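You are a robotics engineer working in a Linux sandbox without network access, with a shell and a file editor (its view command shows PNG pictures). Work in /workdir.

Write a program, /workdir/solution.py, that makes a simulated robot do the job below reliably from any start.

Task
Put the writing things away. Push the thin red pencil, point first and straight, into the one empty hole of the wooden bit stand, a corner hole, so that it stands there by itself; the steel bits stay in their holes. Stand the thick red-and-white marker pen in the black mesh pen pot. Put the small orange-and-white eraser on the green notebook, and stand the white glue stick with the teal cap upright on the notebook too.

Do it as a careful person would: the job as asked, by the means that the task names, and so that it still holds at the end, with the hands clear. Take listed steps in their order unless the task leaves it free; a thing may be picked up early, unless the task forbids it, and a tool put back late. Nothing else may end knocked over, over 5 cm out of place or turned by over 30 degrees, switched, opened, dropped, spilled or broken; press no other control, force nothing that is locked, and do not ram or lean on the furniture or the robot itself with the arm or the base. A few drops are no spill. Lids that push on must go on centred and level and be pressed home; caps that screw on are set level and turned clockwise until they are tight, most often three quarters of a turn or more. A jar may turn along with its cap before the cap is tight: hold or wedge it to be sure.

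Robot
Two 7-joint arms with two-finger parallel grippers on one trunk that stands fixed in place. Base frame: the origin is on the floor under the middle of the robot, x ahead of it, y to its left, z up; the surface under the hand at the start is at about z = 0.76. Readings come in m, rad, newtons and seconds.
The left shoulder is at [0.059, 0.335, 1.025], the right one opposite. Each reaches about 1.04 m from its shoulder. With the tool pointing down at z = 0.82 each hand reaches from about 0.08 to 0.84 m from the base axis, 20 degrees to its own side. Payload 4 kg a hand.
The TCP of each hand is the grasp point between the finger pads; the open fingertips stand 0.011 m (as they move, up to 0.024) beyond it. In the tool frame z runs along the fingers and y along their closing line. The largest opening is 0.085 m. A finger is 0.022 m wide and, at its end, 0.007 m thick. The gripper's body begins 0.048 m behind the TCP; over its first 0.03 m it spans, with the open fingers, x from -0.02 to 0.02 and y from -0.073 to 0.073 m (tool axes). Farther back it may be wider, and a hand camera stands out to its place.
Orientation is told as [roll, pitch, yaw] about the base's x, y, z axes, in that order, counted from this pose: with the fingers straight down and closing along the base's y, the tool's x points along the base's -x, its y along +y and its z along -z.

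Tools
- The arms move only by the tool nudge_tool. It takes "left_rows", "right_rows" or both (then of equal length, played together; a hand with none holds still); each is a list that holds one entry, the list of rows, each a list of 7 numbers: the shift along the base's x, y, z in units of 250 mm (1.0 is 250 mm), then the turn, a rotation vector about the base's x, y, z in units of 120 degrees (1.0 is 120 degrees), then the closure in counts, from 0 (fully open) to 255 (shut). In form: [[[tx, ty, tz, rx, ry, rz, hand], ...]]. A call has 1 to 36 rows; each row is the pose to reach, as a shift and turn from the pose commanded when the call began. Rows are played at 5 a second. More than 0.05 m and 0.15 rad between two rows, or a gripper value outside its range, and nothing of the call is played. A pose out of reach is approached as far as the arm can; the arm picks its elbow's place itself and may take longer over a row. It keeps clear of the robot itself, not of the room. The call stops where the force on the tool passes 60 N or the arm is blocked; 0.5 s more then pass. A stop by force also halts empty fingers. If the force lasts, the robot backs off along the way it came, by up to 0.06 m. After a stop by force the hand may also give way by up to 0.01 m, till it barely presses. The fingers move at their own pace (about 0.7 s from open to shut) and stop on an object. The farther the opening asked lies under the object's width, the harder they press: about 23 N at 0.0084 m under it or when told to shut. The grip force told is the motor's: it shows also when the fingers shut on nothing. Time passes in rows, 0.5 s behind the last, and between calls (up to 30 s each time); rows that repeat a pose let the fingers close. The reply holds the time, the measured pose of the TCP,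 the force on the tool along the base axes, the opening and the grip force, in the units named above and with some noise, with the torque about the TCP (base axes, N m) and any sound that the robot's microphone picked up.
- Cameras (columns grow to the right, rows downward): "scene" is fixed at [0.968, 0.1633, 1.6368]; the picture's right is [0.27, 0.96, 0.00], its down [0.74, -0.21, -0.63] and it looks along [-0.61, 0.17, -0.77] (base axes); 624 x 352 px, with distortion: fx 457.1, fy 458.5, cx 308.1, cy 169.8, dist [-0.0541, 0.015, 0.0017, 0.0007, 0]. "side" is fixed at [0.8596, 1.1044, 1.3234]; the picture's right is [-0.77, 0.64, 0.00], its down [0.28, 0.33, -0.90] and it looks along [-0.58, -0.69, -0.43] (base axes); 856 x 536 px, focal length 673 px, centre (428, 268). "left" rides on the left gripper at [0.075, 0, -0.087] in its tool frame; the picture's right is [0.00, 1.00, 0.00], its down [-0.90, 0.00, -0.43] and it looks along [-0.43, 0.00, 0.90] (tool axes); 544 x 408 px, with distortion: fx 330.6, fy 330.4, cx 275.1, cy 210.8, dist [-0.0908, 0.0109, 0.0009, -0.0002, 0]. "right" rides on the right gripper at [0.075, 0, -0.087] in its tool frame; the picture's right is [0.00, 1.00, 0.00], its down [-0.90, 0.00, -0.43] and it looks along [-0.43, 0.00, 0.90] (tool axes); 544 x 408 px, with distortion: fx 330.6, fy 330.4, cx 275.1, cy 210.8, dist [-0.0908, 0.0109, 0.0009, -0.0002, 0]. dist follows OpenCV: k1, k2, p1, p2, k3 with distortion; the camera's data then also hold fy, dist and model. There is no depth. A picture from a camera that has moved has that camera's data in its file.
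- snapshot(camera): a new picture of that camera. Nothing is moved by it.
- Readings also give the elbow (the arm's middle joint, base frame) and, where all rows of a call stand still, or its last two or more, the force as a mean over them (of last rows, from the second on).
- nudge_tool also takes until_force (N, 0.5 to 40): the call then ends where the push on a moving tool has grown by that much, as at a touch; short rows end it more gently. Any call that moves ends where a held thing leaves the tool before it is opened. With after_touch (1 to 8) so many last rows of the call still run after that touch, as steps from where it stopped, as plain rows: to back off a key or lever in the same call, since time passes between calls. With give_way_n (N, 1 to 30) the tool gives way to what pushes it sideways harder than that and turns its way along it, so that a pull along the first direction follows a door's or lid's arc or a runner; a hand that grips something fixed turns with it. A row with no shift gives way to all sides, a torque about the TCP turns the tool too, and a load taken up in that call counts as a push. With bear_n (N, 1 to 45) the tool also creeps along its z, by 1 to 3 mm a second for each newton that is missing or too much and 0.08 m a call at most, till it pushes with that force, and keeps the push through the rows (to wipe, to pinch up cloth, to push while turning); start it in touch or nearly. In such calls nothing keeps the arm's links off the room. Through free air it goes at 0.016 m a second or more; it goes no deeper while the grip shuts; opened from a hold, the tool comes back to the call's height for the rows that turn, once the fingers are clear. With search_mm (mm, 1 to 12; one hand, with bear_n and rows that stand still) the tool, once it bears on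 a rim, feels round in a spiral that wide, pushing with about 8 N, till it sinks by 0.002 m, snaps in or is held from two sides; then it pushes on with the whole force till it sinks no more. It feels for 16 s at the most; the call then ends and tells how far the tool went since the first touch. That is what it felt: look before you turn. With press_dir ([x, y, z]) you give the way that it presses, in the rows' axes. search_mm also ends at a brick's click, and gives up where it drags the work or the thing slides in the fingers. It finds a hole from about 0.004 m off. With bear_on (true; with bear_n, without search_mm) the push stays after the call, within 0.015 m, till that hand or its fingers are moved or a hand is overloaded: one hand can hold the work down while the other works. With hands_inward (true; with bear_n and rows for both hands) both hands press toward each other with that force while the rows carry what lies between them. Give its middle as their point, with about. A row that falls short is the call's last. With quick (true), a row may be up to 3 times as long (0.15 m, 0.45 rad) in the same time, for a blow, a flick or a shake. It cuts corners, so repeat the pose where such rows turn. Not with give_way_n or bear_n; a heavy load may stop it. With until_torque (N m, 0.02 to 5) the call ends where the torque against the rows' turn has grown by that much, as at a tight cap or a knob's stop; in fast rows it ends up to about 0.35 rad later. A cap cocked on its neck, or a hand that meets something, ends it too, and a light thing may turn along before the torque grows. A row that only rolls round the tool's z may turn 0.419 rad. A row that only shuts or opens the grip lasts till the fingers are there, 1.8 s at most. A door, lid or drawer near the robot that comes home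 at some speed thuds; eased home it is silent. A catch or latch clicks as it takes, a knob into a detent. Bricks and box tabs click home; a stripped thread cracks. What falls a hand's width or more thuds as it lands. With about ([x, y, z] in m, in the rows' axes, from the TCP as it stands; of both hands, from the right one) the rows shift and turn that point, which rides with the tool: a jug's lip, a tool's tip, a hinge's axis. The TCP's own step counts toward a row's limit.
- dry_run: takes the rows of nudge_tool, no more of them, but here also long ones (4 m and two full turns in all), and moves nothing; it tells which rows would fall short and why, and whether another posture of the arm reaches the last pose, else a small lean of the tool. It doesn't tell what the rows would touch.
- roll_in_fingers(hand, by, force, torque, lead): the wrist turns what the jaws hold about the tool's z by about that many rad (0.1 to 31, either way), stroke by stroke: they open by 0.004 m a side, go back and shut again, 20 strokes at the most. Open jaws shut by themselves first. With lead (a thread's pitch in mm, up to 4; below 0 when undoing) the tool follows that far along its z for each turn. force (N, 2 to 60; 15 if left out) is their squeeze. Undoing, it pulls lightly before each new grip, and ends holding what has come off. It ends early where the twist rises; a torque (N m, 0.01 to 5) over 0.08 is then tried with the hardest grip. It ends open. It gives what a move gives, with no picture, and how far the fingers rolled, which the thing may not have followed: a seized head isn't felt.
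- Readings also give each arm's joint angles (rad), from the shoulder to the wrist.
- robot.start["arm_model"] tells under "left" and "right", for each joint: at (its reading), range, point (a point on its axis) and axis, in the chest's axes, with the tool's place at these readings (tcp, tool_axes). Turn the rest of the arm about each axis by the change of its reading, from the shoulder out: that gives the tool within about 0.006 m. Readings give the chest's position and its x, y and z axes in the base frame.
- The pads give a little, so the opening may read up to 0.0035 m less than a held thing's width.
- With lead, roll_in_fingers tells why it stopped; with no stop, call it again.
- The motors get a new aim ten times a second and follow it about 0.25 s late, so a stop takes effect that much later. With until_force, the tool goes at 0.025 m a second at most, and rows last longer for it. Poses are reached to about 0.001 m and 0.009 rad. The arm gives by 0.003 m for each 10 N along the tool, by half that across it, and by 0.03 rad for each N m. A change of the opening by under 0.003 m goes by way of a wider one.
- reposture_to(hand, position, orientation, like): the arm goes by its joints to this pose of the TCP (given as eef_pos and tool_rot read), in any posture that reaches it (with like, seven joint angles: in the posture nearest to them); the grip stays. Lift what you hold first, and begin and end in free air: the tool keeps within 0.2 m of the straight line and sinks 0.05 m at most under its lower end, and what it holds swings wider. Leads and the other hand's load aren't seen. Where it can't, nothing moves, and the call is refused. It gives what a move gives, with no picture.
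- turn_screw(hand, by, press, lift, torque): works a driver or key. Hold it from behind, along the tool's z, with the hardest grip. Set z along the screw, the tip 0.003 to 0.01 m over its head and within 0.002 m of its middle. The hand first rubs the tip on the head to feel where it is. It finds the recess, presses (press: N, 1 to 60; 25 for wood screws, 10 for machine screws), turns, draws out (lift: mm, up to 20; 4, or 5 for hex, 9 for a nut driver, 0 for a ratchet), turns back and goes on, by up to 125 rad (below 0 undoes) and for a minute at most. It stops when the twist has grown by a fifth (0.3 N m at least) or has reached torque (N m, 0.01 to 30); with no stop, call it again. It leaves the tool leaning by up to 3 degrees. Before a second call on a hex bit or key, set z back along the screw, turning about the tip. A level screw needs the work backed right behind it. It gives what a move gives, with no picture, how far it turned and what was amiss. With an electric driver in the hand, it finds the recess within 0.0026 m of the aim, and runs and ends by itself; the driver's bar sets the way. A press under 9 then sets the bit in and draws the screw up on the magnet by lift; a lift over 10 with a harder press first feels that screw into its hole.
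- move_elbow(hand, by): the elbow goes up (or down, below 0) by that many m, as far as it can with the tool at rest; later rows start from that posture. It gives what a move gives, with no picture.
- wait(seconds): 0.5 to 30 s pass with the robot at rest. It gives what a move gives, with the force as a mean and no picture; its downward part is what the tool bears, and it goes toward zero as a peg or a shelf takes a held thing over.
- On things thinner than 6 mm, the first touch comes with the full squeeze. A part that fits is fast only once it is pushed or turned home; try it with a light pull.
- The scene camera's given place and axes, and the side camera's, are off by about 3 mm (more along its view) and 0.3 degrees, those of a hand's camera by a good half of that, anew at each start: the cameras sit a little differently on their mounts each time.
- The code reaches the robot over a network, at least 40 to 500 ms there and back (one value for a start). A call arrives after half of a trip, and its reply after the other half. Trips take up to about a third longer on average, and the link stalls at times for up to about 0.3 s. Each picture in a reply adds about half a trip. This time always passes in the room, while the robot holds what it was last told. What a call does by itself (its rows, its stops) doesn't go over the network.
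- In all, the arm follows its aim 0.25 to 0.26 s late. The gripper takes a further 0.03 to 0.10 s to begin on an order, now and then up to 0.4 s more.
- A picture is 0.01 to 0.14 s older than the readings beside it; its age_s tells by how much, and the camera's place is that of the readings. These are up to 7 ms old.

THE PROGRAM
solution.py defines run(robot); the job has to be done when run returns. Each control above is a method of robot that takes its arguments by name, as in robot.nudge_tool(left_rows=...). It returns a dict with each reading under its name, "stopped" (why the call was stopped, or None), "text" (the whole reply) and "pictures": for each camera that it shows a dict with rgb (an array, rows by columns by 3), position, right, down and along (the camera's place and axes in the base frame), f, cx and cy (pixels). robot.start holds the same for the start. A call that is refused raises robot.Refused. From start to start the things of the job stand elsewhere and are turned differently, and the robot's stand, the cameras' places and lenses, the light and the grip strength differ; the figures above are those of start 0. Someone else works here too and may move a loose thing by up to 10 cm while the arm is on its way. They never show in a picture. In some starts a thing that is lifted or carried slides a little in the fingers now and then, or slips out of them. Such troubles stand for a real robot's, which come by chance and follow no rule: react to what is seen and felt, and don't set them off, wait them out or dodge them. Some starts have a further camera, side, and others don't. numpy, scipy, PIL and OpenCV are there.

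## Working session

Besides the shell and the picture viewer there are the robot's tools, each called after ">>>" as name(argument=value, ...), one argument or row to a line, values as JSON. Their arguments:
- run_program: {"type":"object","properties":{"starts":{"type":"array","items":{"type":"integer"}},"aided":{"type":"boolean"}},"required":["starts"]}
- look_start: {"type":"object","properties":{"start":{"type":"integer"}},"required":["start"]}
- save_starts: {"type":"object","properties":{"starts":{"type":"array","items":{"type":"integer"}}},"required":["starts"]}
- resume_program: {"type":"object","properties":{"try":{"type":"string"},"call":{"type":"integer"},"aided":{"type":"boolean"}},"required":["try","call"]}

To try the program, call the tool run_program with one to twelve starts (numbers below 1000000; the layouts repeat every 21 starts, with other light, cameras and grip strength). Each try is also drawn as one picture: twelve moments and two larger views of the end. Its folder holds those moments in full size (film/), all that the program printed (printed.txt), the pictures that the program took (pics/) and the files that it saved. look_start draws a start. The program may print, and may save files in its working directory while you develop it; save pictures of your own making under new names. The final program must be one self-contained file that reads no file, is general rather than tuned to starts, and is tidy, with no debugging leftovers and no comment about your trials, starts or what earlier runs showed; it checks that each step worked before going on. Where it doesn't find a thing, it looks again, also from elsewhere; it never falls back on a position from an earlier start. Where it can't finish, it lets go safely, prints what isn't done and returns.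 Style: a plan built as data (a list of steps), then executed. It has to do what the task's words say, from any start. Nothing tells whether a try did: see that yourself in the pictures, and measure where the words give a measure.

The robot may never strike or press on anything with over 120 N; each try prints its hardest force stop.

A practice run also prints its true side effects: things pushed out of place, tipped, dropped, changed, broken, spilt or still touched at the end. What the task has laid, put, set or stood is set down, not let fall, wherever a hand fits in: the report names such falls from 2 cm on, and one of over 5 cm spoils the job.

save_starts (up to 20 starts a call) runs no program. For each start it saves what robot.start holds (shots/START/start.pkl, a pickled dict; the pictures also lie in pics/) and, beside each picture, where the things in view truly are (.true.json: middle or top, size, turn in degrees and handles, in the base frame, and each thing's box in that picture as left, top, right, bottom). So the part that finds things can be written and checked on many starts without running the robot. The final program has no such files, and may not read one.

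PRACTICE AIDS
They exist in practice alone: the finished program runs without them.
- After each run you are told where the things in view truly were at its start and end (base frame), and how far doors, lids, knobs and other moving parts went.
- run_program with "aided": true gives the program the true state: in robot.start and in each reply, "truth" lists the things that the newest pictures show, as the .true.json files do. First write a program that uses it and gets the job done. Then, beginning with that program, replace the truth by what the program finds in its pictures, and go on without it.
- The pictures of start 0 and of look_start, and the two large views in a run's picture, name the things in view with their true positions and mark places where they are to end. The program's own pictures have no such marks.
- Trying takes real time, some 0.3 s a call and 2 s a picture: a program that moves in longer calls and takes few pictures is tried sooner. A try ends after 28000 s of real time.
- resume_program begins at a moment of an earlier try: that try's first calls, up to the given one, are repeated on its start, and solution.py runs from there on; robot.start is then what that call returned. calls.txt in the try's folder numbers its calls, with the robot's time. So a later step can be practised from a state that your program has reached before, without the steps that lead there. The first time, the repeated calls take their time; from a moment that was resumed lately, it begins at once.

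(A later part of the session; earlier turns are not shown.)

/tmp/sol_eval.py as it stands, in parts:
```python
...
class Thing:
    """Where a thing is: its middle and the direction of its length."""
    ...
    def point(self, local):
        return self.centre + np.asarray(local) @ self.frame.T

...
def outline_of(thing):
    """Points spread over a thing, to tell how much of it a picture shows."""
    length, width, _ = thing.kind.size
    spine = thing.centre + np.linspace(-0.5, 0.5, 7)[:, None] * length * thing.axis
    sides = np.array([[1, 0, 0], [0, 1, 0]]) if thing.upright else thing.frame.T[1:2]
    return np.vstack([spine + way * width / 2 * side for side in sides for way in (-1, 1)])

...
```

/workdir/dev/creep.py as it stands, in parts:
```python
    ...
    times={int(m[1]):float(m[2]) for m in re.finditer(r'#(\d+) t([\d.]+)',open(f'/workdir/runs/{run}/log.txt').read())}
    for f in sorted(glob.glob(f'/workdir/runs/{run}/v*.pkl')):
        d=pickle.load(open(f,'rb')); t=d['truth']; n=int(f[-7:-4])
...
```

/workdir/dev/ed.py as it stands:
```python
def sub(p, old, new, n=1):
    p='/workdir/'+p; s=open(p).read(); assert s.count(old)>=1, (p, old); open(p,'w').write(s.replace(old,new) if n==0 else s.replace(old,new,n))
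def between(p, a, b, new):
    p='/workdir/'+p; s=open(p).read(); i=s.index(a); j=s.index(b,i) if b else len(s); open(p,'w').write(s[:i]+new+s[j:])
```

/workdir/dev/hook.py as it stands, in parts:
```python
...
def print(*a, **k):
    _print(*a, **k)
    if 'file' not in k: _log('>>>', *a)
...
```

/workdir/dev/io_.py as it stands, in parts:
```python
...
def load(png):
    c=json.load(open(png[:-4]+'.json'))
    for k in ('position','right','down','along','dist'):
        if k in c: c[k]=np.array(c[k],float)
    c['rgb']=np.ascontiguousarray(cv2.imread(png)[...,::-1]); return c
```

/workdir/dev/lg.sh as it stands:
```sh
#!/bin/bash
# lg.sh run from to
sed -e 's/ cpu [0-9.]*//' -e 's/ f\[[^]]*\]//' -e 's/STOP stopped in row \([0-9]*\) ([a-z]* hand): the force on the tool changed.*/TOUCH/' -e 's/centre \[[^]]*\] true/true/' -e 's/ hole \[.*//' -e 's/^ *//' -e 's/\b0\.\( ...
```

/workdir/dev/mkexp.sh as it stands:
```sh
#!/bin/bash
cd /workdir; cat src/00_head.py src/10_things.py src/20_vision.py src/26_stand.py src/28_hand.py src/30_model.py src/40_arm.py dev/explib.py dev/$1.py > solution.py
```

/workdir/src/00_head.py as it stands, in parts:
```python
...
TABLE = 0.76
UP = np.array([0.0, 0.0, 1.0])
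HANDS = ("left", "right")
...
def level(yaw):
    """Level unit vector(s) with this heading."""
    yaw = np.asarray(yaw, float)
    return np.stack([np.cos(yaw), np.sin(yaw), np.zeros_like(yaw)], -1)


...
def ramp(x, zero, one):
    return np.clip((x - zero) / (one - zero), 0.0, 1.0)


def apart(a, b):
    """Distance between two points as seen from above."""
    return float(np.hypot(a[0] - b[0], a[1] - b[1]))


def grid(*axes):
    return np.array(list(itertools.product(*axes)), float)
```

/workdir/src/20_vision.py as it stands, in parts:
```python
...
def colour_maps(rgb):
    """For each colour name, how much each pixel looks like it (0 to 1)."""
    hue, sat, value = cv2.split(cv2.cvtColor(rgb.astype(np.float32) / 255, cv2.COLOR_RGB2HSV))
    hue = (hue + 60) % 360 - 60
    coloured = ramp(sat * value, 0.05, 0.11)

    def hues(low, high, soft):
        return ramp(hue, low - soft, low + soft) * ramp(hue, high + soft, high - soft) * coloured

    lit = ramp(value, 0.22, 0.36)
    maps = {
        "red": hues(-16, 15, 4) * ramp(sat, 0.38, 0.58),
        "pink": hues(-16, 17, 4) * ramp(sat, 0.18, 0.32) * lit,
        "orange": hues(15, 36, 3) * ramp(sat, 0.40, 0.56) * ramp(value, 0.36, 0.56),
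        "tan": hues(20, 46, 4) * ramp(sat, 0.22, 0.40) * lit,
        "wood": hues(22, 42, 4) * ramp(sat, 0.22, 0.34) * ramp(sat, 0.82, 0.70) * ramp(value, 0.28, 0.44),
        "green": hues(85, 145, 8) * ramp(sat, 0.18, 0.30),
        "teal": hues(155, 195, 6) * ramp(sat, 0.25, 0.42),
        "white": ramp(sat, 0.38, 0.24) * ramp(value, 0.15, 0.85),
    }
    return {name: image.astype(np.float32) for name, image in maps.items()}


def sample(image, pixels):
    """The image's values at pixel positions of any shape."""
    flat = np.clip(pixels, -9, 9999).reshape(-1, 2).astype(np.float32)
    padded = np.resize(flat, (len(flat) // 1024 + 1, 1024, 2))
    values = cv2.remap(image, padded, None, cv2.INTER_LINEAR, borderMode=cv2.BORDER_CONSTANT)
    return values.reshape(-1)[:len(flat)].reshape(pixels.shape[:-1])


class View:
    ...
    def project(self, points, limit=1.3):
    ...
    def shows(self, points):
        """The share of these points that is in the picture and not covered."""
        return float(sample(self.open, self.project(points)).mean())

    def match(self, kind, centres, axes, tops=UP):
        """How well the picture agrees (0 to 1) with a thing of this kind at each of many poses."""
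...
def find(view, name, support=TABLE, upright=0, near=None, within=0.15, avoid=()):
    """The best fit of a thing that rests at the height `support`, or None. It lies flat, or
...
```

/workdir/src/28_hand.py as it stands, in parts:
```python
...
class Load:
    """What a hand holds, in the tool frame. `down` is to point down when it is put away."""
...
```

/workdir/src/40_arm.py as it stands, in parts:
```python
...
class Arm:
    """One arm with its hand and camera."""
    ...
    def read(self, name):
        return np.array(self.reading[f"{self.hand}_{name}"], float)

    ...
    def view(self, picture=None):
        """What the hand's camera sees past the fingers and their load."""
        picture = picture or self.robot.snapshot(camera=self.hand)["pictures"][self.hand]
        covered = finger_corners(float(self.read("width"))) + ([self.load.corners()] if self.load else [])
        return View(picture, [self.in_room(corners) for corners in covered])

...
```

```bash
cd /workdir && cat > dev/mont.py <<'E'
# mont.py out RUN:n RUN:n ...  -> montage of the snapshots that follow/equal call n
import sys,glob,pickle,cv2,numpy as np
ims=[]
for a in sys.argv[2:]:
    run,n=a.split(':'); fs=[f for f in sorted(glob.glob(f'/workdir/runs/{run}/v*.pkl')) if int(f[-7:-4])>=int(n)]
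    d=pickle.load(open(fs[0],'rb')); im=cv2.imdecode(d['picture']['rgb'],1)[...,::-1]
    im=cv2.resize(np.ascontiguousarray(im),(544,408)); cv2.putText(im,run[4:]+':'+fs[0][-7:-4],(5,18),0,0.55,(0,255,255),1); ims.append(im)
k=2 if len(ims) in (2,4) else 3 if len(ims)>1 else 1
while len(ims)%k: ims.append(ims[0]*0)
cv2.imwrite(f'/workdir/view/{sys.argv[1]}.png',np.vstack([np.hstack(ims[i:i+k]) for i in range(0,len(ims),k)]))
E
grep -B3 "LOST" runs/035_start7/log.txt | grep -A3 "^#2[0-9][0-9] t" | head -8 | cut -c1-100; grep -B2 "LOST pot" runs/035_start36/log.txt | head -12 | cut -c1-100; python3 dev/mont.py m1 035_start43:57 035_start43:63 035_start7:154 035_start7:200
```

```text
#204 t271.4 nudge l n4 p[0.7911 0.4594 0.8749] y-33 t40 w0.0479 f[-0.4 -0.8 -0.2] q[-0.4 1.1 -0.4 0.
#205 snap left
    LOST eraser 0.58 shows 1.00 err [3 2 0] 0.1
--
--
#210 t275.3 nudge l n4 p[0.7904 0.4584 0.8769] y-33 t40 w0.0479 f[0.3 -0.5 -0.4] q[-0.4 1.1 -0.4 0.7
#211 snap left
    LOST eraser 0.53 shows 1.00 err [-0 -4 0] 27.6
#53 snap left
      TRUTH marker [0.686 0.092 0.769] -> [0.560 -0.166 0.953] yaw -135.0->-167.0 tilt 90 z [0.885, 
    LOST pot 0.33 shows 0.18 err [1 4 0]
--
#60 snap left
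      TRUTH marker [0.528 -0.253 0.978] -> [0.565 -0.166 0.954] yaw 150.0->53.0 tilt 90 z [0.886, 1.
    LOST pot 0.32 shows 0.18 err [1 6 0]
--
#67 snap left
      TRUTH marker [0.527 -0.256 0.976] -> [0.563 -0.165 0.953] yaw 150.0->34.0 tilt 90 z [0.886, 1.
    LOST pot 0.32 shows 0.18 err [-1 2 0]
--
```

View /workdir/view/m1.png

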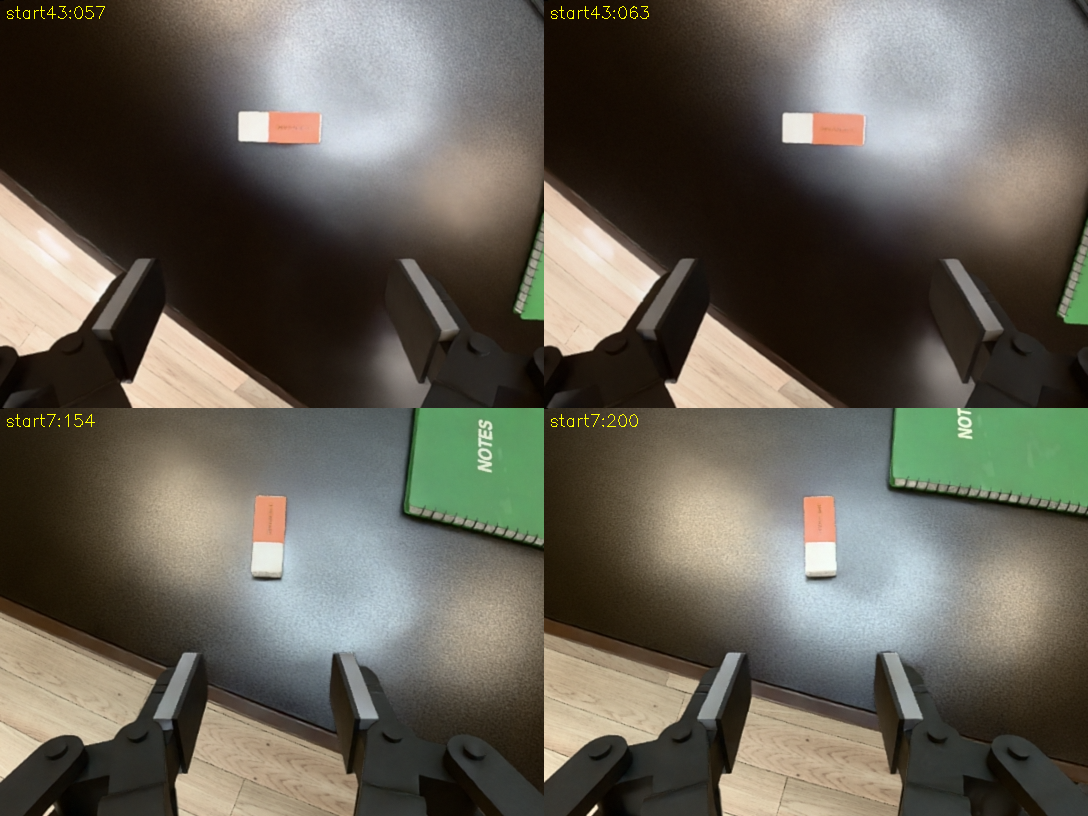

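```bash
cd /workdir && cat dev/evalx.py | head -30; cat > dev/colstat.py <<'E'
# colours and fit scores at the true places, over all pickled hand views
import sys,glob,pickle,os; sys.path.insert(0,'/workdir/dev')
exec(''.join(open(f).read() for f in sorted(glob.glob('/workdir/src/*.py'))))
def views(pattern):
    for f in sorted(glob.glob(pattern)):
        d=pickle.load(open(f,'rb'))
        if d['camera'] not in HANDS or not d.get('reading'): continue
        p=dict(d['picture']); p['rgb']=cv2.imdecode(p['rgb'],1)
        a=Arm.__new__(Arm); a.hand=d['camera']; a.reading=d['reading']; a.load=Load(**d['load']) if d['load'] else None
        yield f,d,a.view(p)
def true_thing(d,n):
    t=d['truth'].get(n)
    if not t or d['load'] and d['load']['name']==n: return None
    c=np.array(t['centre'])
    if n=='glue' and c[2]>0.8: return Thing(n,c,UP) if c[2]<0.825 else None
    if n=='pot': return Thing(n,c,UP)
    if c[2]>0.785: return None
    return Thing(n,c,level(np.radians(t['yaw']-(90 if n=='notebook' else 0))))
if __name__=='__main__':
    rows={}; seen=set()
    for f,d,v in views('/workdir/runs/0[23]*/v*.pkl'):
        key=(f.split('/')[-2][4:],)+tuple(np.round(v.eye/0.03))
        if key in seen: continue
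        seen.add(key)
        hsv=cv2.cvtColor(v.rgb.astype(np.float32)/255,cv2.COLOR_RGB2HSV); hsv[...,0]=(hsv[...,0]+60)%360-60
        for n,pts in (('eraser',grid((-.024,-.018,-.012,0.002),(-.006,.006),(.006,))),('marker',grid((.03,.04,.05,.06),(0,),(0,))),('pencil',grid((-.04,-.02,0,.02,.04),(0,),(0,))),('notebook',grid((-.06,0,.06),(-.04,.04),(.0065,))),('glue',grid((.025,.03,.04),(0,),(0,))),('stand',grid((-.036,-.012,.012,.036),(0,),(.0095,)))):
            t=true_thing(d,n)
            if t is None or v.shows(outline_of(t))<0.95 or np.linalg.norm(t.centre-v.eye)>0.5: continue
            fit=find(v,n,t.foot if t.foot>TABLE+.005 else TABLE,int(t.upright),t.centre,0.08)
            P=t.centre+pts[:,:1]*UP if t.upright else (fit if fit and apart(fit.centre,t.centre)<.008 and fit.axis@t.axis>.9 else t).point(pts)
            px=v.project(P); val=[np.median(sample(np.ascontiguousarray(hsv[...,k]),px)) for k in range(3)]
            rows.setdefault(n,[]).append([*val,fit.score if fit else 0,apart(fit.centre,t.centre) if fit else 1,f[14:]])
    pickle.dump(rows,open('/tmp/colstat.pkl','wb'))
    for n,r in rows.items():
        a=np.array([x[:5] for x in r]); print(n,len(a))
        for k,l in enumerate(('hue','sat','val','score','err')): print('   ',l,np.round(np.percentile(a[:,k],[0,2,10,50,90,98,100]),3 if l=='err' else 2))
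E
time python3 dev/colstat.py
```

```text
import pickle,glob,sys,cv2,numpy as np
sys.path.insert(0,'/workdir/dev'); import importlib.util, subprocess
subprocess.run('cat /workdir/src/*.py > /tmp/sol_eval.py',shell=True); sys.path.insert(0,'/tmp'); import sol_eval as S
def view_of(v):
    p=dict(v['picture']); p['rgb']=cv2.imdecode(p['rgb'],1); return p
def arm_of(v):
    a=S.Arm.__new__(S.Arm); a.hand=v['camera']; a.reading=v['reading']; a.load=v['load'] and S.Load(**v['load']); return a
if __name__=='__main__':
  for d in sorted(sum((glob.glob('/workdir/runs/'+r+'*') for r in sys.argv[1:]),[])):
    w=None; out=''
    for f in sorted(glob.glob(d+'/v*.pkl')):
        v=pickle.load(open(f,'rb'))
        if not v['load'] or v['camera'] not in ('left','right') or v['load']['name']!='pencil': w=None; continue
        a=arm_of(v); view=a.view(view_of(v)); t=v['truth']['pencil']
        if w is None:
            w=S.PencilWatch.__new__(S.PencilWatch); w.arm=a; w.first=a.load; w.swing=0; m=w.measure(view); w.along=m[0]
            out=f"{d[-11:]} ref tilt {t['tilt']} z{t['foot_top_z']} w{a.read('width')} f{a.read('force')[2]} tcpz {a.position[2]:.4f} ends {np.round(m[0]*1e3,1)} sway {np.degrees(np.diff(m[1])[0]/.136):.1f}:"; continue
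        if a.read('width')>0.0095: print(out); break
        w.arm=a; w.update(view); l=np.degrees(-(a.axes@a.load.down)); near=S.level(a.pose[3]); side=np.cross(S.UP,near)
        dd=S.wrap(np.radians(t['yaw']+180)-a.pose[3]); m=w.measure(view)[0]-w.along
        out+=f" ({m[0]*1e3:.1f},{m[1]*1e3:.1f})"
        if abs(l@side)>0.8 and abs(np.sin(dd))>0.6: out+=f"E{abs(l@side)*np.cos(dd)/abs(np.sin(dd))-l@near:+.2f}w{a.read('width')*1e3:.1f}"
stand 113
    hue [ 7.19  9.29 28.57 30.18 33.93 34.78 35.15]
    sat [0.27 0.32 0.37 0.44 0.49 0.96 0.97]
    val [0.43 0.49 0.61 0.69 0.83 0.91 0.97]
    score [0.65 0.78 0.83 0.93 0.97 0.98 1.  ]
    err [0.    0.001 0.001 0.004 0.024 0.03  0.046]
pencil 49
    hue [2.7  3.99 4.51 6.43 8.13 8.48 8.77]
    sat [0.48 0.7  0.75 0.86 0.91 0.93 0.94]
    val [0.56 0.56 0.6  0.69 0.82 0.92 0.93]
    score [0.86 0.86 0.88 0.97 1.   1.   1.  ]
    err [0.001 0.001 0.001 0.002 0.004 0.005 0.005]
eraser 108
    hue [14.98 15.52 17.92 24.13 28.39 31.57 39.06]
    sat [0.34 0.41 0.46 0.73 0.88 0.93 0.95]
    val [0.26 0.4  0.67 0.9  1.   1.   1.  ]
    score [0.   0.   0.59 0.84 0.98 1.   1.  ]
    err [0.    0.    0.001 0.004 0.012 1.    1.   ]
marker 141
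    hue [-0.63  0.25  2.27  4.69  6.54  7.41  7.73]
    sat [0.57 0.62 0.72 0.8  0.85 0.88 0.89]
    val [0.38 0.54 0.59 0.73 0.85 0.9  0.93]
    score [0.69 0.78 0.86 0.91 0.99 1.   1.  ]
    err [0.    0.001 0.002 0.004 0.007 0.01  0.014]
notebook 43
    hue [ 96.58 100.85 103.08 108.   119.61 130.07 132.42]
    sat [0.29 0.29 0.34 0.39 0.44 0.5  0.5 ]
    val [0.41 0.46 0.5  0.57 0.72 0.8  0.88]
    score [0.74 0.75 0.88 0.95 0.99 1.   1.  ]
    err [0.001 0.001 0.003 0.008 0.027 0.035 0.042]
glue 89
    hue [ 32.58  34.43 169.08 174.75 178.96 180.5  180.85]
    sat [0.24 0.33 0.46 0.75 0.94 0.97 0.97]
    val [0.11 0.14 0.22 0.4  0.58 0.78 0.82]
    score [0.41 0.76 0.86 0.91 0.97 1.   1.  ]
    err [0.001 0.001 0.001 0.003 0.007 0.009 0.029]
real	0m57.693s
user	0m52.408s
sys	0m1.927s
```

```bash
cd /workdir && python3 - <<'E'
import sys; sys.path.insert(0,'/workdir/dev')
from ed import *
sub('src/20_vision.py','"red": hues(-16, 15, 4)','"red": hues(-16, 14, 3)')
sub('src/20_vision.py','"orange": hues(15, 36, 3) * ramp(sat, 0.40, 0.56) * ramp(value, 0.36, 0.56),','"orange": hues(11.5, 38, 2) * ramp(sat - 0.14 * ramp(hue, 17, 29), 0.26, 0.42) * ramp(value, 0.26, 0.46),')
E
python3 dev/colstat.py | grep -E "^[a-z]|score|err" ; python3 - <<'E'
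import pickle,numpy as np
r=pickle.load(open('/tmp/colstat.pkl','rb'))
for n in r:
    for x in sorted(r[n],key=lambda x:x[3])[:7]:
        if x[3]<0.8: print(n,np.round(x[:5],2),x[5])
E
```

```text
stand 113
    score [0.65 0.78 0.83 0.93 0.97 0.98 1.  ]
    err [0.    0.001 0.001 0.004 0.024 0.03  0.046]
pencil 49
    score [0.85 0.86 0.88 0.97 1.   1.   1.  ]
    err [0.001 0.001 0.001 0.002 0.004 0.005 0.005]
eraser 108
    score [0.63 0.68 0.8  0.9  0.99 1.   1.  ]
    err [0.    0.001 0.002 0.004 0.009 0.014 0.024]
marker 141
    score [0.69 0.78 0.86 0.92 0.99 1.   1.  ]
    err [0.    0.001 0.002 0.004 0.007 0.01  0.014]
notebook 43
    score [0.74 0.75 0.88 0.95 0.99 1.   1.  ]
    err [0.001 0.001 0.003 0.008 0.027 0.035 0.042]
glue 89
    score [0.41 0.76 0.86 0.91 0.97 1.   1.  ]
    err [0.001 0.001 0.001 0.003 0.007 0.009 0.029]
stand [2.991e+01 2.700e-01 5.900e-01 6.500e-01 1.000e-02] 035_start43/v054.pkl
stand [30.5   0.38  0.65  0.71  0.05] 033_start0/v054.pkl
stand [2.948e+01 4.400e-01 7.200e-01 7.800e-01 2.000e-02] 025_start5/v009.pkl
stand [29.89  0.41  0.77  0.79  0.03] 033_start2/v129.pkl
stand [3.214e+01 4.700e-01 7.600e-01 8.000e-01 1.000e-02] 033_start6/v012.pkl
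stand [3.044e+01 4.100e-01 9.500e-01 8.000e-01 1.000e-02] 035_start40/v008.pkl
eraser [39.06  0.67  0.56  0.63  0.  ] 035_start35/v198.pkl
eraser [4.708e+01 5.600e-01 5.100e-01 6.600e-01 1.000e-02] 035_start35/v218.pkl
eraser [3.114e+01 3.400e-01 8.900e-01 6.800e-01 1.000e-02] 033_start7/v313.pkl
eraser [28.32  0.92  0.68  0.72  0.  ] 035_start35/v026.pkl
eraser [2.698e+01 7.600e-01 7.800e-01 7.400e-01 1.000e-02] 035_start35/v193.pkl
eraser [28.76  0.92  0.74  0.76  0.  ] 035_start35/v033.pkl
eraser [28.48  0.89  0.81  0.77  0.  ] 035_start35/v035.pkl
marker [6.75 0.88 0.38 0.69 0.01] 035_start35/v082.pkl
marker [5.64 0.83 0.55 0.77 0.01] 035_start35/v064.pkl
marker [6.84 0.87 0.5  0.77 0.01] 035_start35/v057.pkl
marker [5.34 0.87 0.52 0.79 0.01] 035_start35/v053.pkl
marker [7.62 0.84 0.57 0.79 0.01] 035_start35/v072.pkl
notebook [1.0296e+02 4.1000e-01 5.5000e-01 7.4000e-01 4.0000e-02] 035_start2/v025.pkl
notebook [1.0276e+02 4.2000e-01 5.4000e-01 7.5000e-01 3.0000e-02] 035_start2/v037.pkl
glue [4.06e+01 2.40e-01 3.80e-01 4.10e-01 3.00e-02] 033_start6/v044.pkl
glue [1.7254e+02 9.7000e-01 1.4000e-01 7.5000e-01 0.0000e+00] 033_start6/v057.pkl
glue [1.7113e+02 9.4000e-01 1.2000e-01 7.6000e-01 0.0000e+00] 033_start6/v063.pkl
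```

```bash
cd /workdir && n=$(dev/lg.sh 035_start36 1 2000 | grep -n "LOST pot" | head -1 | cut -d: -f1); dev/lg.sh 035_start36 $((n-12)) $((n+12)) 'see (notebook|eraser|glue|stand)'; python3 dev/mont.py m1 035_start36:53 035_start36:57
```

```text
best_route to [.56 -.15 1.01 1.31 -1.12] cost 3.2
#52 t85.5 nudge l n16 p[.5648 -.1477 1.0046] y75 t-64 w0.0201 q[.1 1.1 -1.2 1.3 -1.2]
TRUTH marker [.686 .092 .769] -> [.560 -.166 .953] yaw -135.0->-167.0 tilt 90 z [.885, 1.02]
LOST pot .33 shows .18 err [1 4 0]
see pot .32 [.538 -.258] up err [1 4 0]
best_route to [.49 -.23 1.01 -.52 .20] cost 4.5
#56 t92.0 nudge l n21 p[.4888 -.2298 1.0091] y-30 t11 w0.0202 q[.3 .5 -.1 1.5 -.4]
TRUTH marker [.560 -.166 .953] -> [.528 -.253 .978] yaw -165.0->150.0 tilt 15 z [.952, 1.004]
see pot .26 [.538 -.262] up err [1 0 0]
best_route to [.57 -.15 1.01 1.31 -1.12] cost 4.6
#59 t98.2 nudge l n23 p[.5698 -.1470 1.0066] y75 t-64 w0.0202 q[.1 1.1 -1.2 1.4 -1.2]
TRUTH marker [.528 -.253 .978] -> [.565 -.166 .954] yaw 150.0->53.0 tilt 90 z [.886, 1.021]
LOST pot .32 shows .18 err [1 6 0]
see pot .32 [.536 -.260] up err [-1 2 0]
best_route to [.49 -.23 1.01 -.52 .20] cost 4.5
#63 t104.4 nudge l n21 p[.4878 -.2325 1.0070] y-30 t11 w0.0202 q[.3 .5 -.2 1.5 -.3]
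TRUTH marker [.565 -.166 .953] -> [.527 -.256 .976] yaw 49.0->150.0 tilt 15 z [.951, 1.002]
see pot .29 [.538 -.262] up err [1 0 0]
best_route to [.57 -.15 1.01 1.31 -1.12] cost 4.6
#66 t110.6 nudge l n23 p[.5684 -.1469 1.0054] y75 t-64 w0.0202 q[.1 1.1 -1.3 1.4 -1.2]
TRUTH marker [.527 -.256 .976] -> [.563 -.165 .953] yaw 150.0->34.0 tilt 90 z [.886, 1.021]
LOST pot .32 shows .18 err [-1 2 0]
see pot .32 [.536 -.260] up err [-1 2 0]
best_route to [.49 -.23 1.01 -.52 .20] cost 4.5
#70 t116.8 nudge l n21 p[.4865 -.2328 1.0095] y-30 t11 w0.0202 q[.4 .5 -.2 1.5 -.3]
```

View /workdir/view/m1.png

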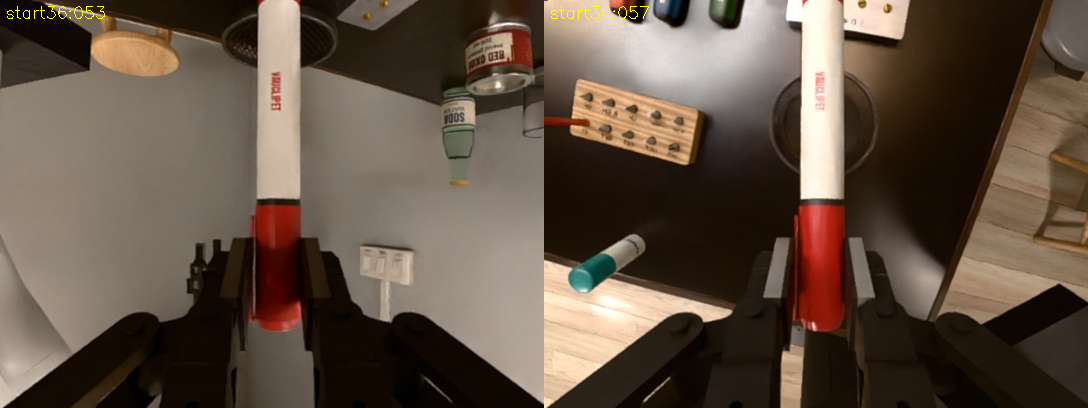

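```bash
cd /workdir && show(){ n=$(dev/lg.sh $1 1 3000 "$5" | grep -n "$2" | head -1 | cut -d: -f1); dev/lg.sh $1 $((n-$3)) $((n+$4)) "$5"; echo; }; X='see (notebook|eraser|glue|marker|pot|stand)|centre_hole|emptiness'; show 035_start7 "fell short" 9 3 "$X"; show 035_start45 "fell short" 9 3 "$X";  dev/lg.sh 035_start35 1 95 "$X" | sed -n '12,95p' | grep -v WATCH
```

```text
WATCH lean [2.31 -3.94] tip [.6659 .0814 .7649] true ([.668, .078, .856], 146.0, [.77, .942])
#52 t75.2 nudge l n1 p[.6515 .0629 .8996] y-134 t-43 w0.0069 q[.3 1.2 .6 1.1 1.3]
#53 t76.7 nudge l n4 p[.6517 .0634 .9443] y-134 t-43 w0.0069 q[.3 1.1 .6 1.2 1.4]
best_route to [.61 .13 .82 -2.27 .85] cost 3.1
#55 t81.0 nudge l n15 p[.6080 .1339 .8253] y-130 t48 w0.0069 q[-.3 .6 -.3 1.7 2.2]
#56 t85.1 nudge l n20 uf p[.6079 .1351 .7863] y-130 t48 w0.0069 q[-.3 .6 -.3 1.7 2.2] TOUCH
see pencil 1.00 [.579 .095] err [-89 17 -90] 78.5
#57 t86.3 nudge l n1 p[.6079 .1351 .7863] y-130 t48 w0.0265 q[-.3 .6 -.3 1.7 2.2]
#58 t87.9 nudge l n5 p[.6438 .1778 .8586] y-130 t48 w0.0265 q[-.4 .1 -.4 2.1 2.1]
>>>   the left arm fell short of its goal
#59 t88.9 nudge l n5 p[.6441 .1783 .8613] y-130 t48 w0.0265 q[-.4 .1 -.4 2.1 2.1]
>>>   and the left arm fell short of its goal
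best_grip left [.61 .13 .79 -2.36 .79] w0.0076 cost 11.5

WATCH lean [-.41 -3.98] tip [.6956 -.0214 .7614] true ([.676, -.036, .852], 37.0, [.769, .935])
#36 t66.2 nudge l n1 p[.6748 -.0382 .8974] y-152 t-47 w0.0063 q[.2 1.1 .8 1.0 1.4]
#37 t67.8 nudge l n4 p[.6745 -.0387 .9413] y-153 t-47 w0.0063 q[.2 1.0 .7 1.1 1.5]
best_route to [.61 .02 .83 -2.35 .80] cost 5.4
#39 t72.5 nudge l n16 p[.6106 .0174 .8259] y-135 t46 w0.0063 q[-.5 .3 -.2 1.8 2.0]
#40 t76.8 nudge l n20 uf p[.6097 .0171 .7848] y-135 t46 w0.0063 q[-.5 .3 -.2 1.8 2.1] TOUCH
see pencil 1.00 [.573 -.019] err [-103 17 -88] -175.6
#41 t78.4 nudge l n1 p[.6097 .0171 .7848] y-135 t46 w0.0278 q[-.5 .3 -.2 1.8 2.1]
#42 t79.9 nudge l n5 p[.6267 .0351 .8122] y-135 t46 w0.0278 q[-.5 .0 -.2 2.0 2.0]
>>>   the left arm fell short of its goal
#43 t81.0 nudge l n5 p[.6276 .0380 .8161] y-135 t46 w0.0278 q[-.5 .0 -.2 2.0 2.0]
>>>   and the left arm fell short of its goal
best_grip left [.60 .01 .79 -2.42 .61] w0.0076 cost 15.0

#10 t16.7 nudge r n17 p[.2298 -.7781 1.0554] y60 t0 w0.085 q[.3 1.3 -.1 1.4 2.4]
best_route to [.60 .14 .87 -2.35 .70] cost 5.1
#12 t21.8 nudge l n21 p[.5968 .1403 .8726] y-134 t40 w0.0334 q[-.3 .8 -.2 1.7 2.2]
see pencil .86 [.509 .058] err [0 1 -0] .2
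best_grip left [.55 .10 .79 -2.35 .79] w0.0076 cost 12.1
best_route to [.55 .10 .80 -2.35 .79] cost .6
#15 t23.9 nudge l n5 p[.5517 .1018 .8047] y-135 t45 w0.0334 q[-.4 1.0 -.3 1.5 2.3]
see pencil .87 [.508 .060] err [-1 3 -0] .2
best_grip left [.55 .10 .79 -2.35 .79] w0.0076 cost 12.2
#17 t26.8 nudge l n10 uf p[.5516 .1034 .7841] y-135 t45 w0.0334 q[-.4 1.0 -.3 1.5 2.3] TOUCH
#18 t27.9 nudge l n1 p[.5519 .1033 .7849] y-135 t45 w0.0076 q[-.4 1.0 -.3 1.5 2.3]
#20 t29.4 nudge l n4 p[.5519 .1037 .8239] y-135 t45 w0.0076 q[-.4 1.0 -.3 1.5 2.2]
best_route to [.56 .01 .95 -2.35 -.78] cost 3.3
#22 t33.5 nudge l n16 p[.5642 .0094 .9537] y-134 t-45 w0.0067 q[.2 1.2 .7 1.3 1.2]
TRUTH pencil [.508 .058 .764] -> [.579 .024 .890] yaw -134.0->-4.0 tilt 90 z [.804, .976]
#24 t35.0 nudge l n4 p[.6024 .0443 .9538] y-135 t-45 w0.0067 q[.2 1.2 .7 1.2 1.3]
#25 t38.0 nudge l n14 uf p[.6031 .0422 .9281] y-134 t-45 w0.0067 q[.2 1.2 .7 1.2 1.2] TOUCH
TRUTH pencil [.579 .024 .890] -> [.618 .057 .865] yaw -4.0->20.0 tilt 90 z [.779, .951]
#27 t39.6 nudge l n4 p[.6110 .0361 .9339] y-135 t-45 w0.0067 q[.2 1.2 .7 1.2 1.3]
#28 t42.3 nudge l n11 uf p[.6120 .0363 .9193] y-134 t-45 w0.0067 q[.2 1.2 .7 1.2 1.2] TOUCH
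TRUTH pencil [.618 .057 .865] -> [.626 .051 .856] yaw 20.0->-128.0 tilt 90 z [.77, .942]
#31 t44.0 nudge l n5 p[.6122 .0382 .9224] y-134 t-44 w0.0067 q[.2 1.2 .7 1.2 1.2]
#32 t46.6 nudge l n10 p[.6071 .0378 .9198] y-134 t-43 w0.0067 q[.2 1.2 .7 1.2 1.2]
TRUTH pencil [.626 .051 .856] -> [.622 .052 .856] yaw -129.0->-74.0 tilt 90 z [.77, .942]
#34 t48.1 nudge l n4 p[.6033 .0369 .9197] y-134 t-44 w0.0067 q[.2 1.2 .7 1.2 1.2]
#36 t49.5 nudge l n4 p[.6017 .0353 .9195] y-134 t-44 w0.0067 q[.2 1.2 .7 1.2 1.2]
#38 t51.0 nudge l n4 p[.5993 .0328 .9194] y-135 t-44 w0.0067 q[.2 1.2 .7 1.2 1.2]
#39 t52.4 nudge l n1 p[.5990 .0325 .9192] y-135 t-44 w0.0162 q[.2 1.2 .7 1.2 1.2]
TRUTH pencil [.619 .050 .856] -> [.602 .035 .852] yaw 9.0->37.0 tilt 109 z [.769, .934]
#41 t53.6 nudge l n1 p[.5990 .0324 .9194] y-135 t-44 w0.0027 q[.2 1.2 .7 1.2 1.2]
>>>   the pencil slipped out of the fingers
#42 t54.6 nudge l n1 p[.5990 .0324 .9194] y-135 t-44 w0.03 q[.2 1.2 .7 1.2 1.2]
#43 t56.2 nudge l n5 p[.5648 -.0027 .9891] y-135 t-44 w0.03 q[.2 1.1 .7 1.4 1.3]
find_in_hole .62 lean [-.238 -.219] err [-10 -6 6]
find_in_hole .57 lean [-.210 -.113] err [-2 -2 8]
find_in_hole .90 lean [-.084 .016] err [11 15 10]
see pencil .90 [.613 .048] up err [11 15 10]
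best_grip left [.59 .05 .90 -3.06 -.87] w0.0076 cost 1.9
best_route to [.48 .04 1.00 -3.06 -.87] cost 1.9
#48 t59.7 nudge l n9 p[.4765 .0392 .9999] y-175 t-49 w0.0339 q[.1 2.0 1.2 .8 1.1]
find_in_hole .68 lean [-.293 -.188] err [-12 3 5]
LOST pencil .68 shows 1.00 err [-12 3 5]
find_in_hole .68 lean [-.283 -.192] err [-12 2 5]
see pencil .68 [.590 .035] up err [-12 2 5]
best_grip left [.56 .02 .89 -2.55 -.96] w0.0076 cost 6.0
best_route to [.46 -.05 .98 -2.55 -.96] cost 2.8
#52 t62.4 nudge l n7 p[.4618 -.0512 .9798] y-146 t-55 w0.0339 q[.2 1.4 .8 1.4 1.0]
find_in_hole .76 lean [-.288 -.227] err [-17 -7 4]
LOST pencil .76 shows 1.00 err [-17 -7 4]
find_in_hole .77 lean [-.294 -.230] err [-14 -5 4]
see pencil .77 [.588 .028] up err [-14 -5 4]
best_grip left [.56 .01 .89 -2.48 -.99] w0.0076 cost 6.1
best_route to [.46 -.07 .97 -2.48 -.99] cost 2.1
#56 t64.5 nudge l n4 p[.4625 -.0708 .9760] y-142 t-57 w0.0339 q[.2 1.2 .8 1.5 1.0]
find_in_hole .77 lean [-.302 -.252] err [-16 -8 3]
see pencil .77 [.586 .025] up err [-16 -8 3]
best_grip left [.56 .00 .89 -2.45 -1.01] w0.0076 cost 6.2
best_route to [.51 -.03 .93 -2.45 -1.01] cost 1.6
#59 t66.7 nudge l n5 p[.5144 -.0333 .9281] y-140 t-58 w0.0339 q[.2 1.3 .9 1.3 1.0]
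#60 t68.2 nudge l n5 p[.5600 .0031 .8909] y-140 t-58 w0.0339 q[.2 1.3 .9 1.2 .9]
#61 t69.4 nudge l n1 p[.5600 .0030 .8911] y-140 t-58 w0.0001 q[.2 1.3 .9 1.2 .9]
#62 t70.5 nudge l n1 p[.5600 .0030 .8911] y-140 t-58 w0.0341 q[.2 1.3 .9 1.2 .9]
>>>   the fingers missed the pencil
#63 t72.1 nudge l n5 p[.5137 -.0361 .9475] y-140 t-58 w0.0341 q[.2 1.3 .8 1.4 1.0]
find_in_hole .76 lean [-.302 -.259] err [-16 -9 3]
see pencil .76 [.586 .024] up err [-16 -9 3]
best_grip left [.59 .02 .90 .71 -.38] w0.0076 cost 3.2
best_route to [.63 .06 1.04 .71 -.38] cost 236.7
best_route to [.63 .06 1.04 .71 -.38] cost 236.7
best_route to [.63 .06 1.04 .71 -.38] cost 236.7
#65 t75.8 nudge l n11 p[.4887 .1478 1.1804] y-140 t-58 w0.0341 q[.2 1.6 1.0 1.5 1.3]
#66 t80.3 repos l n0 p[.4603 .3299 1.1800] y-0 t0 w0.0341 q[-.0 1.2 .0 1.7 .0]
best_route to [.63 .06 1.04 .71 -.38] cost 232.7
best_route to [.63 .06 1.04 .71 -.38] cost 232.7
>>>   the left arm finds no way there
best_grip left [.56 .00 .88 -2.43 -1.37] w0.0076 cost 7.2
```

```bash
cd /workdir && cat > dev/rel.py <<'E'
# the release sequences of runs, in the stand-aligned (near, side) frame
import sys,glob,re,numpy as np
def nums(s): return [float(x) for x in re.findall(r'-?\d+\.?\d*',s)]
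for pat in sys.argv[1:]:
  for d in sorted(glob.glob(f'/workdir/runs/{pat}*')):
    L=open(d+'/log.txt').read().splitlines(); out=''; tcp=None; k=0; sy=None; ends=''
    for i,l in enumerate(L):
        m=re.match(r'#(\d+) t\S+ nudge \w n(\d+)( uf)? p\[(.*?)\] y(\S+) t(\S+) w(\S+) f\[(.*?)\]',l)
        if m: n=m[1]; tcp=np.array(nums(m[4])); yaw=np.radians(float(m[5])); w=float(m[7]); f=np.array(nums(m[8]))
        if 'paint_ends' in l: ends='R' if 'nan' in l else ''
        if 'WATCH' in l:
            v=nums(l.split('true')[0]); t=nums(l.split('true')[1])
            lean=np.array(v[:2]); c=np.array(t[:3]); hole=np.array(t[-3:])
            if t[4]>0.7725:
                if out: print(d.split('/')[-1],out); out=''
                continue
            near=np.array([np.cos(yaw),np.sin(yaw)]); side=np.array([-near[1],near[0]]); W=np.array([near,side])
            if not out: out=f'#{n} y{np.degrees(yaw):.0f} z{tcp[2]:.3f}'
            a=W@lean; e=W@(c-hole)[:2]*1e3; ff=W@f[:2]; td=np.degrees(np.radians(t[3])+np.pi-yaw)
            out+=f' | w{w*1e3:.1f}{ends} L({a[0]:.1f},{a[1]:.1f}) c({e[0]:.0f},{e[1]:.0f}) d{(td+180)%360-180:.0f} f{f[2]:.0f}'
    if out: print(d.split('/')[-1],out)
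E
python3 dev/rel.py 035 033_start[04678]
```

```text
035_start2 #27 y-137 z0.898 | w7.3 L(0.1,0.1) c(0,0) d30 f1 | w7.3 L(0.2,0.2) c(1,1) d32 f1 | w7.7 L(0.4,1.7) c(1,4) d80 f4 | w16.0 L(0.3,1.8) c(1,3) d79 f-0
035_start35 #28 y-134 z0.919 | w6.7R L(-0.3,-0.2) c(-1,-1) d-174 f0 | w6.7R L(-0.3,-0.2) c(-1,-1) d-175 f0 | w6.7R L(-1.5,-0.8) c(1,-2) d-120 f2 | w6.7R L(-1.1,-1.6) c(3,-3) d-56 f4 | w6.7R L(-1.1,-1.7) c(3,-2) d-37 f4 | w16.2R L(-0.9,-4.8) c(26,-4) d-8 f-1
035_start36 #26 y-149 z0.917 | w7.7R L(-0.2,0.1) c(-0,1) d171 f0 | w7.7R L(-0.2,0.2) c(-0,1) d171 f0 | w7.7R L(-1.4,1.3) c(0,2) d113 f2 | w7.7 L(0.2,1.4) c(2,3) d72 f4 | w7.7 L(0.4,1.6) c(2,3) d75 f4 | w16.0 L(0.3,1.4) c(1,3) d80 f-0
035_start4 #31 y-136 z0.902 | w6.4 L(0.3,0.7) c(0,0) d68 f0 | w6.4 L(0.2,0.7) c(0,0) d68 f0 | w6.4 L(0.3,0.7) c(1,1) d88 f3 | w6.4 L(0.1,0.9) c(1,1) d92 f3 | w7.0 L(0.3,1.7) c(1,3) d79 f4 | w14.9 L(0.7,1.6) c(1,3) d75 f-0
035_start40 #23 y-133 z0.901 | w7.2 L(0.0,0.3) c(-1,1) d111 f0 | w7.2 L(0.0,0.3) c(-1,1) d113 f0 | w7.2 L(0.4,2.2) c(2,4) d84 f2 | w15.5 L(-0.1,2.2) c(2,4) d83 f0
035_start43 #25 y92 z0.901 | w7.7 L(0.1,1.1) c(-1,1) d99 f1 | w7.7 L(0.1,1.1) c(-1,1) d99 f1 | w7.3 L(0.6,1.8) c(1,3) d77 f0 | w15.9 L(0.1,1.8) c(1,3) d80 f-0
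035_start45 #26 y-153 z0.898 | w7.7 L(0.1,0.2) c(4,0) d9 f0 | w7.7 L(0.0,0.3) c(4,0) d9 f0 | w7.0 L(-0.7,1.9) c(4,3) d47 f2 | w7.0 L(-0.2,1.9) c(4,3) d39 f3 | w15.9 L(2.2,3.4) c(26,4) d10 f-1
035_start45 #61 y-152 z0.895 | w6.9 L(-0.3,0.8) c(2,1) d23 f1 | w6.9 L(-0.4,0.8) c(2,1) d23 f1 | w6.9 L(0.0,1.4) c(5,3) d27 f2 | w14.7 L(1.8,-0.5) c(27,0) d1 f1
035_start45 #94 y133 z0.900 | w6.4 L(-0.5,-0.7) c(-1,-1) d-148 f1 | w6.4 L(-0.4,-0.7) c(-1,-1) d-148 f1 | w6.8 L(0.8,-2.3) c(2,-3) d-84 f3 | w14.1 L(0.7,-2.4) c(2,-3) d-79 f-1
035_start7 #39 y-134 z0.900 | w6.8 L(0.3,1.5) c(-1,3) d122 f0 | w6.8 L(0.3,1.6) c(-1,3) d122 f0 | w6.8 L(-0.1,0.6) c(-1,1) d161 f2 | w6.8 L(0.6,1.2) c(1,2) d123 f3 | w6.8 L(0.5,1.3) c(1,2) d119 f2 | w14.8 L(1.2,4.4) c(0,7) d100 f-0
035_start7 #77 y-134 z0.899 | w6.7 L(-0.3,1.6) c(0,3) d94 f1 | w6.7 L(-0.3,1.6) c(0,3) d94 f1 | w6.7 L(-0.5,0.5) c(0,1) d137 f3 | w6.7 L(-0.0,1.5) c(1,3) d98 f3 | w6.7 L(-0.1,1.3) c(1,3) d90 f2 | w15.9 L(0.8,1.9) c(2,3) d72 f1
033_start0 #25 y92 z0.900 | w7.2 L(-0.2,0.1) c(1,1) d82 f2 | w7.2 L(-0.3,0.1) c(1,1) d81 f2 | w7.2 L(1.1,2.1) c(3,5) d64 f4 | w15.0 L(1.0,2.2) c(3,5) d65 f-0
033_start4 #25 y-134 z0.902 | w6.6 L(-0.3,1.5) c(-1,2) d128 f0 | w6.6 L(-0.4,1.4) c(-1,2) d128 f0 | w6.6 L(-0.1,0.6) c(-1,2) d148 f3 | w6.6 L(-0.1,1.3) c(0,3) d124 f4 | w6.6 L(0.2,1.6) c(1,2) d110 f3 | w14.8 L(0.3,1.6) c(1,3) d104 f-1
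033_start6 #34 y88 z0.901 | w7.6 L(0.2,0.3) c(1,1) d51 f-0 | w7.6 L(0.2,0.2) c(1,1) d51 f-0 | w7.6 L(0.6,1.5) c(2,3) d66 f1 | w15.8 L(0.7,2.2) c(2,4) d65 f-0
033_start7 #23 y-136 z0.902 | w7.2 L(-0.2,1.3) c(1,2) d79 f1 | w7.2 L(-0.2,1.2) c(-0,3) d81 f1 | w7.0 L(0.7,0.0) c(2,1) d1 f2 | w7.0 L(0.5,0.9) c(2,2) d47 f4 | w7.0 L(0.7,1.9) c(2,4) d59 f4 | w14.8 L(1.0,1.4) c(3,3) d45 f1
033_start8 #36 y-134 z0.900 | w7.7 L(-0.4,1.6) c(-1,2) d92 f1 | w7.7 L(-0.4,1.7) c(-1,2) d92 f1 | w7.7 L(0.7,0.7) c(1,1) d59 f2 | w7.7 L(0.7,1.2) c(1,3) d64 f2 | w7.7 L(0.5,1.6) c(1,4) d78 f3 | w16.1 L(0.5,1.7) c(1,4) d75 f-0
```

```bash
cd /workdir && sed -n '1,75p' runs/035_start45/log.txt | grep -E "^#(1[3-9]|2[0-9]|3[0-3]) t|paint_ends|WATCH|TRUTH pencil|best_grip" | sed -e 's/ cpu.*//' -e 's/STOP.*/TOUCH/' -e 's/ q\[.*\]//' -e 's/ hole \[.*//' -e 's/centre \[[^]]*\] //' -e 's/^ *//' -e 's/\b0\.\([0-9]\)/.\1/g'| cut -c1-130; python3 dev/mont.py m1 035_start45:17 035_start45:27 035_start35:19 035_start35:29
```

```text
best_grip left [.61 .02 .79 -2.36 .79] w0.0076 cost 10.8
best_grip left [.61 .01 .79 -2.35 .79] w0.0076 cost 9.8
#13 t31.5 nudge l n8 p[.6059 .0121 .8041] y-135 t45 w0.0337 f[.3 .3 -.3]
best_grip left [.61 .02 .79 -2.35 .79] w0.0076 cost 9.8
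#15 t35.2 nudge l n10 uf p[.6095 .0166 .7841] y-135 t45 w0.0337 f[-.3 .4 .9] TOUCH
#16 t36.6 nudge l n1 p[.6097 .0167 .7850] y-135 t45 w0.0077 f[.3 1.5 2.2]
paint_ends [-63.44 77.58 -.24 -.07]
#18 t38.8 nudge l n4 p[.6101 .0164 .8240] y-135 t45 w0.0077 f[.0 -.3 .6]
#20 t43.4 nudge l n15 p[.6243 -.0373 .9376] y-152 t-44 w0.0077 f[.0 .1 -.6]
TRUTH pencil [.579 -.014 .764] -> [.643 -.027 .894] yaw -135.0->-152.0 tilt 90 z [.808, .98]
paint_ends [-63.07 78.57 -.15 -.24]
WATCH lean [2.81 1.52] tip [.6371 -.0308 .8058] true ([.643, -.027, .894], -152.0, [.808, .98])
#22 t45.5 nudge l n4 p[.6652 -.0247 .9376] y-152 t-48 w0.0077 f[-.9 -.1 -1.0]
#23 t49.3 nudge l n15 uf p[.6657 -.0256 .9068] y-152 t-48 w0.0077 f[.0 -.6 1.7] TOUCH
TRUTH pencil [.643 -.027 .894] -> [.686 -.015 .865] yaw -152.0->27.0 tilt 93 z [.779, .951]
paint_ends [-63.36 78.77 .10 .19]
WATCH lean [.08 .22] tip [.6846 -.0159 .7763] true ([.686, -.015, .865], 27.0, [.779, .951])
#25 t51.5 nudge l n4 p[.6725 -.0324 .9112] y-152 t-47 w0.0077 f[-.7 -.3 1.1]
#26 t54.8 nudge l n11 uf p[.6738 -.0338 .8978] y-153 t-48 w0.0077 f[.3 -.2 .5] TOUCH
TRUTH pencil [.686 -.015 .865] -> [.694 -.023 .856] yaw 27.0->36.0 tilt 93 z [.77, .942]
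paint_ends [-63.01 79.65 .02 .70]
WATCH lean [-.00 -.24] tip [.6930 -.0231 .7671] true ([.694, -.023, .856], 36.0, [.77, .942])
paint_ends [-63.04 79.80 -.06 .80]
WATCH lean [.11 -.27] tip [.6928 -.0231 .7672] true ([.694, -.023, .856], 36.0, [.77, .942])
#29 t57.6 nudge l n5 p[.6757 -.0313 .9007] y-153 t-47 w0.0077 f[-.6 -.3 -.4]
#30 t60.5 nudge l n10 p[.6755 -.0372 .8982] y-153 t-47 w0.007 f[-.1 -.7 1.6]
paint_ends [-63.23 77.99 -1.01 4.52]
WATCH lean [1.50 -1.35] tip [.6914 -.0243 .7672] true ([.695, -.025, .856], 74.0, [.77, .942])
#32 t62.6 nudge l n4 p[.6746 -.0376 .8978] y-152 t-47 w0.007 f[-.2 .8 3.2]
paint_ends [-63.53 76.92 -1.20 4.08]
WATCH lean [1.07 -1.55] tip [.6915 -.0245 .7672] true ([.695, -.026, .856], 67.0, [.77, .942])
TRUTH pencil [.695 -.026 .856] -> [.676 -.036 .852] yaw 67.0->37.0 tilt 107 z [.769, .935]
paint_ends [-57.83 78.15 -3.13 5.86]
WATCH lean [-.41 -3.98] tip [.6956 -.0214 .7614] true ([.676, -.036, .852], 37.0, [.769, .935])
```

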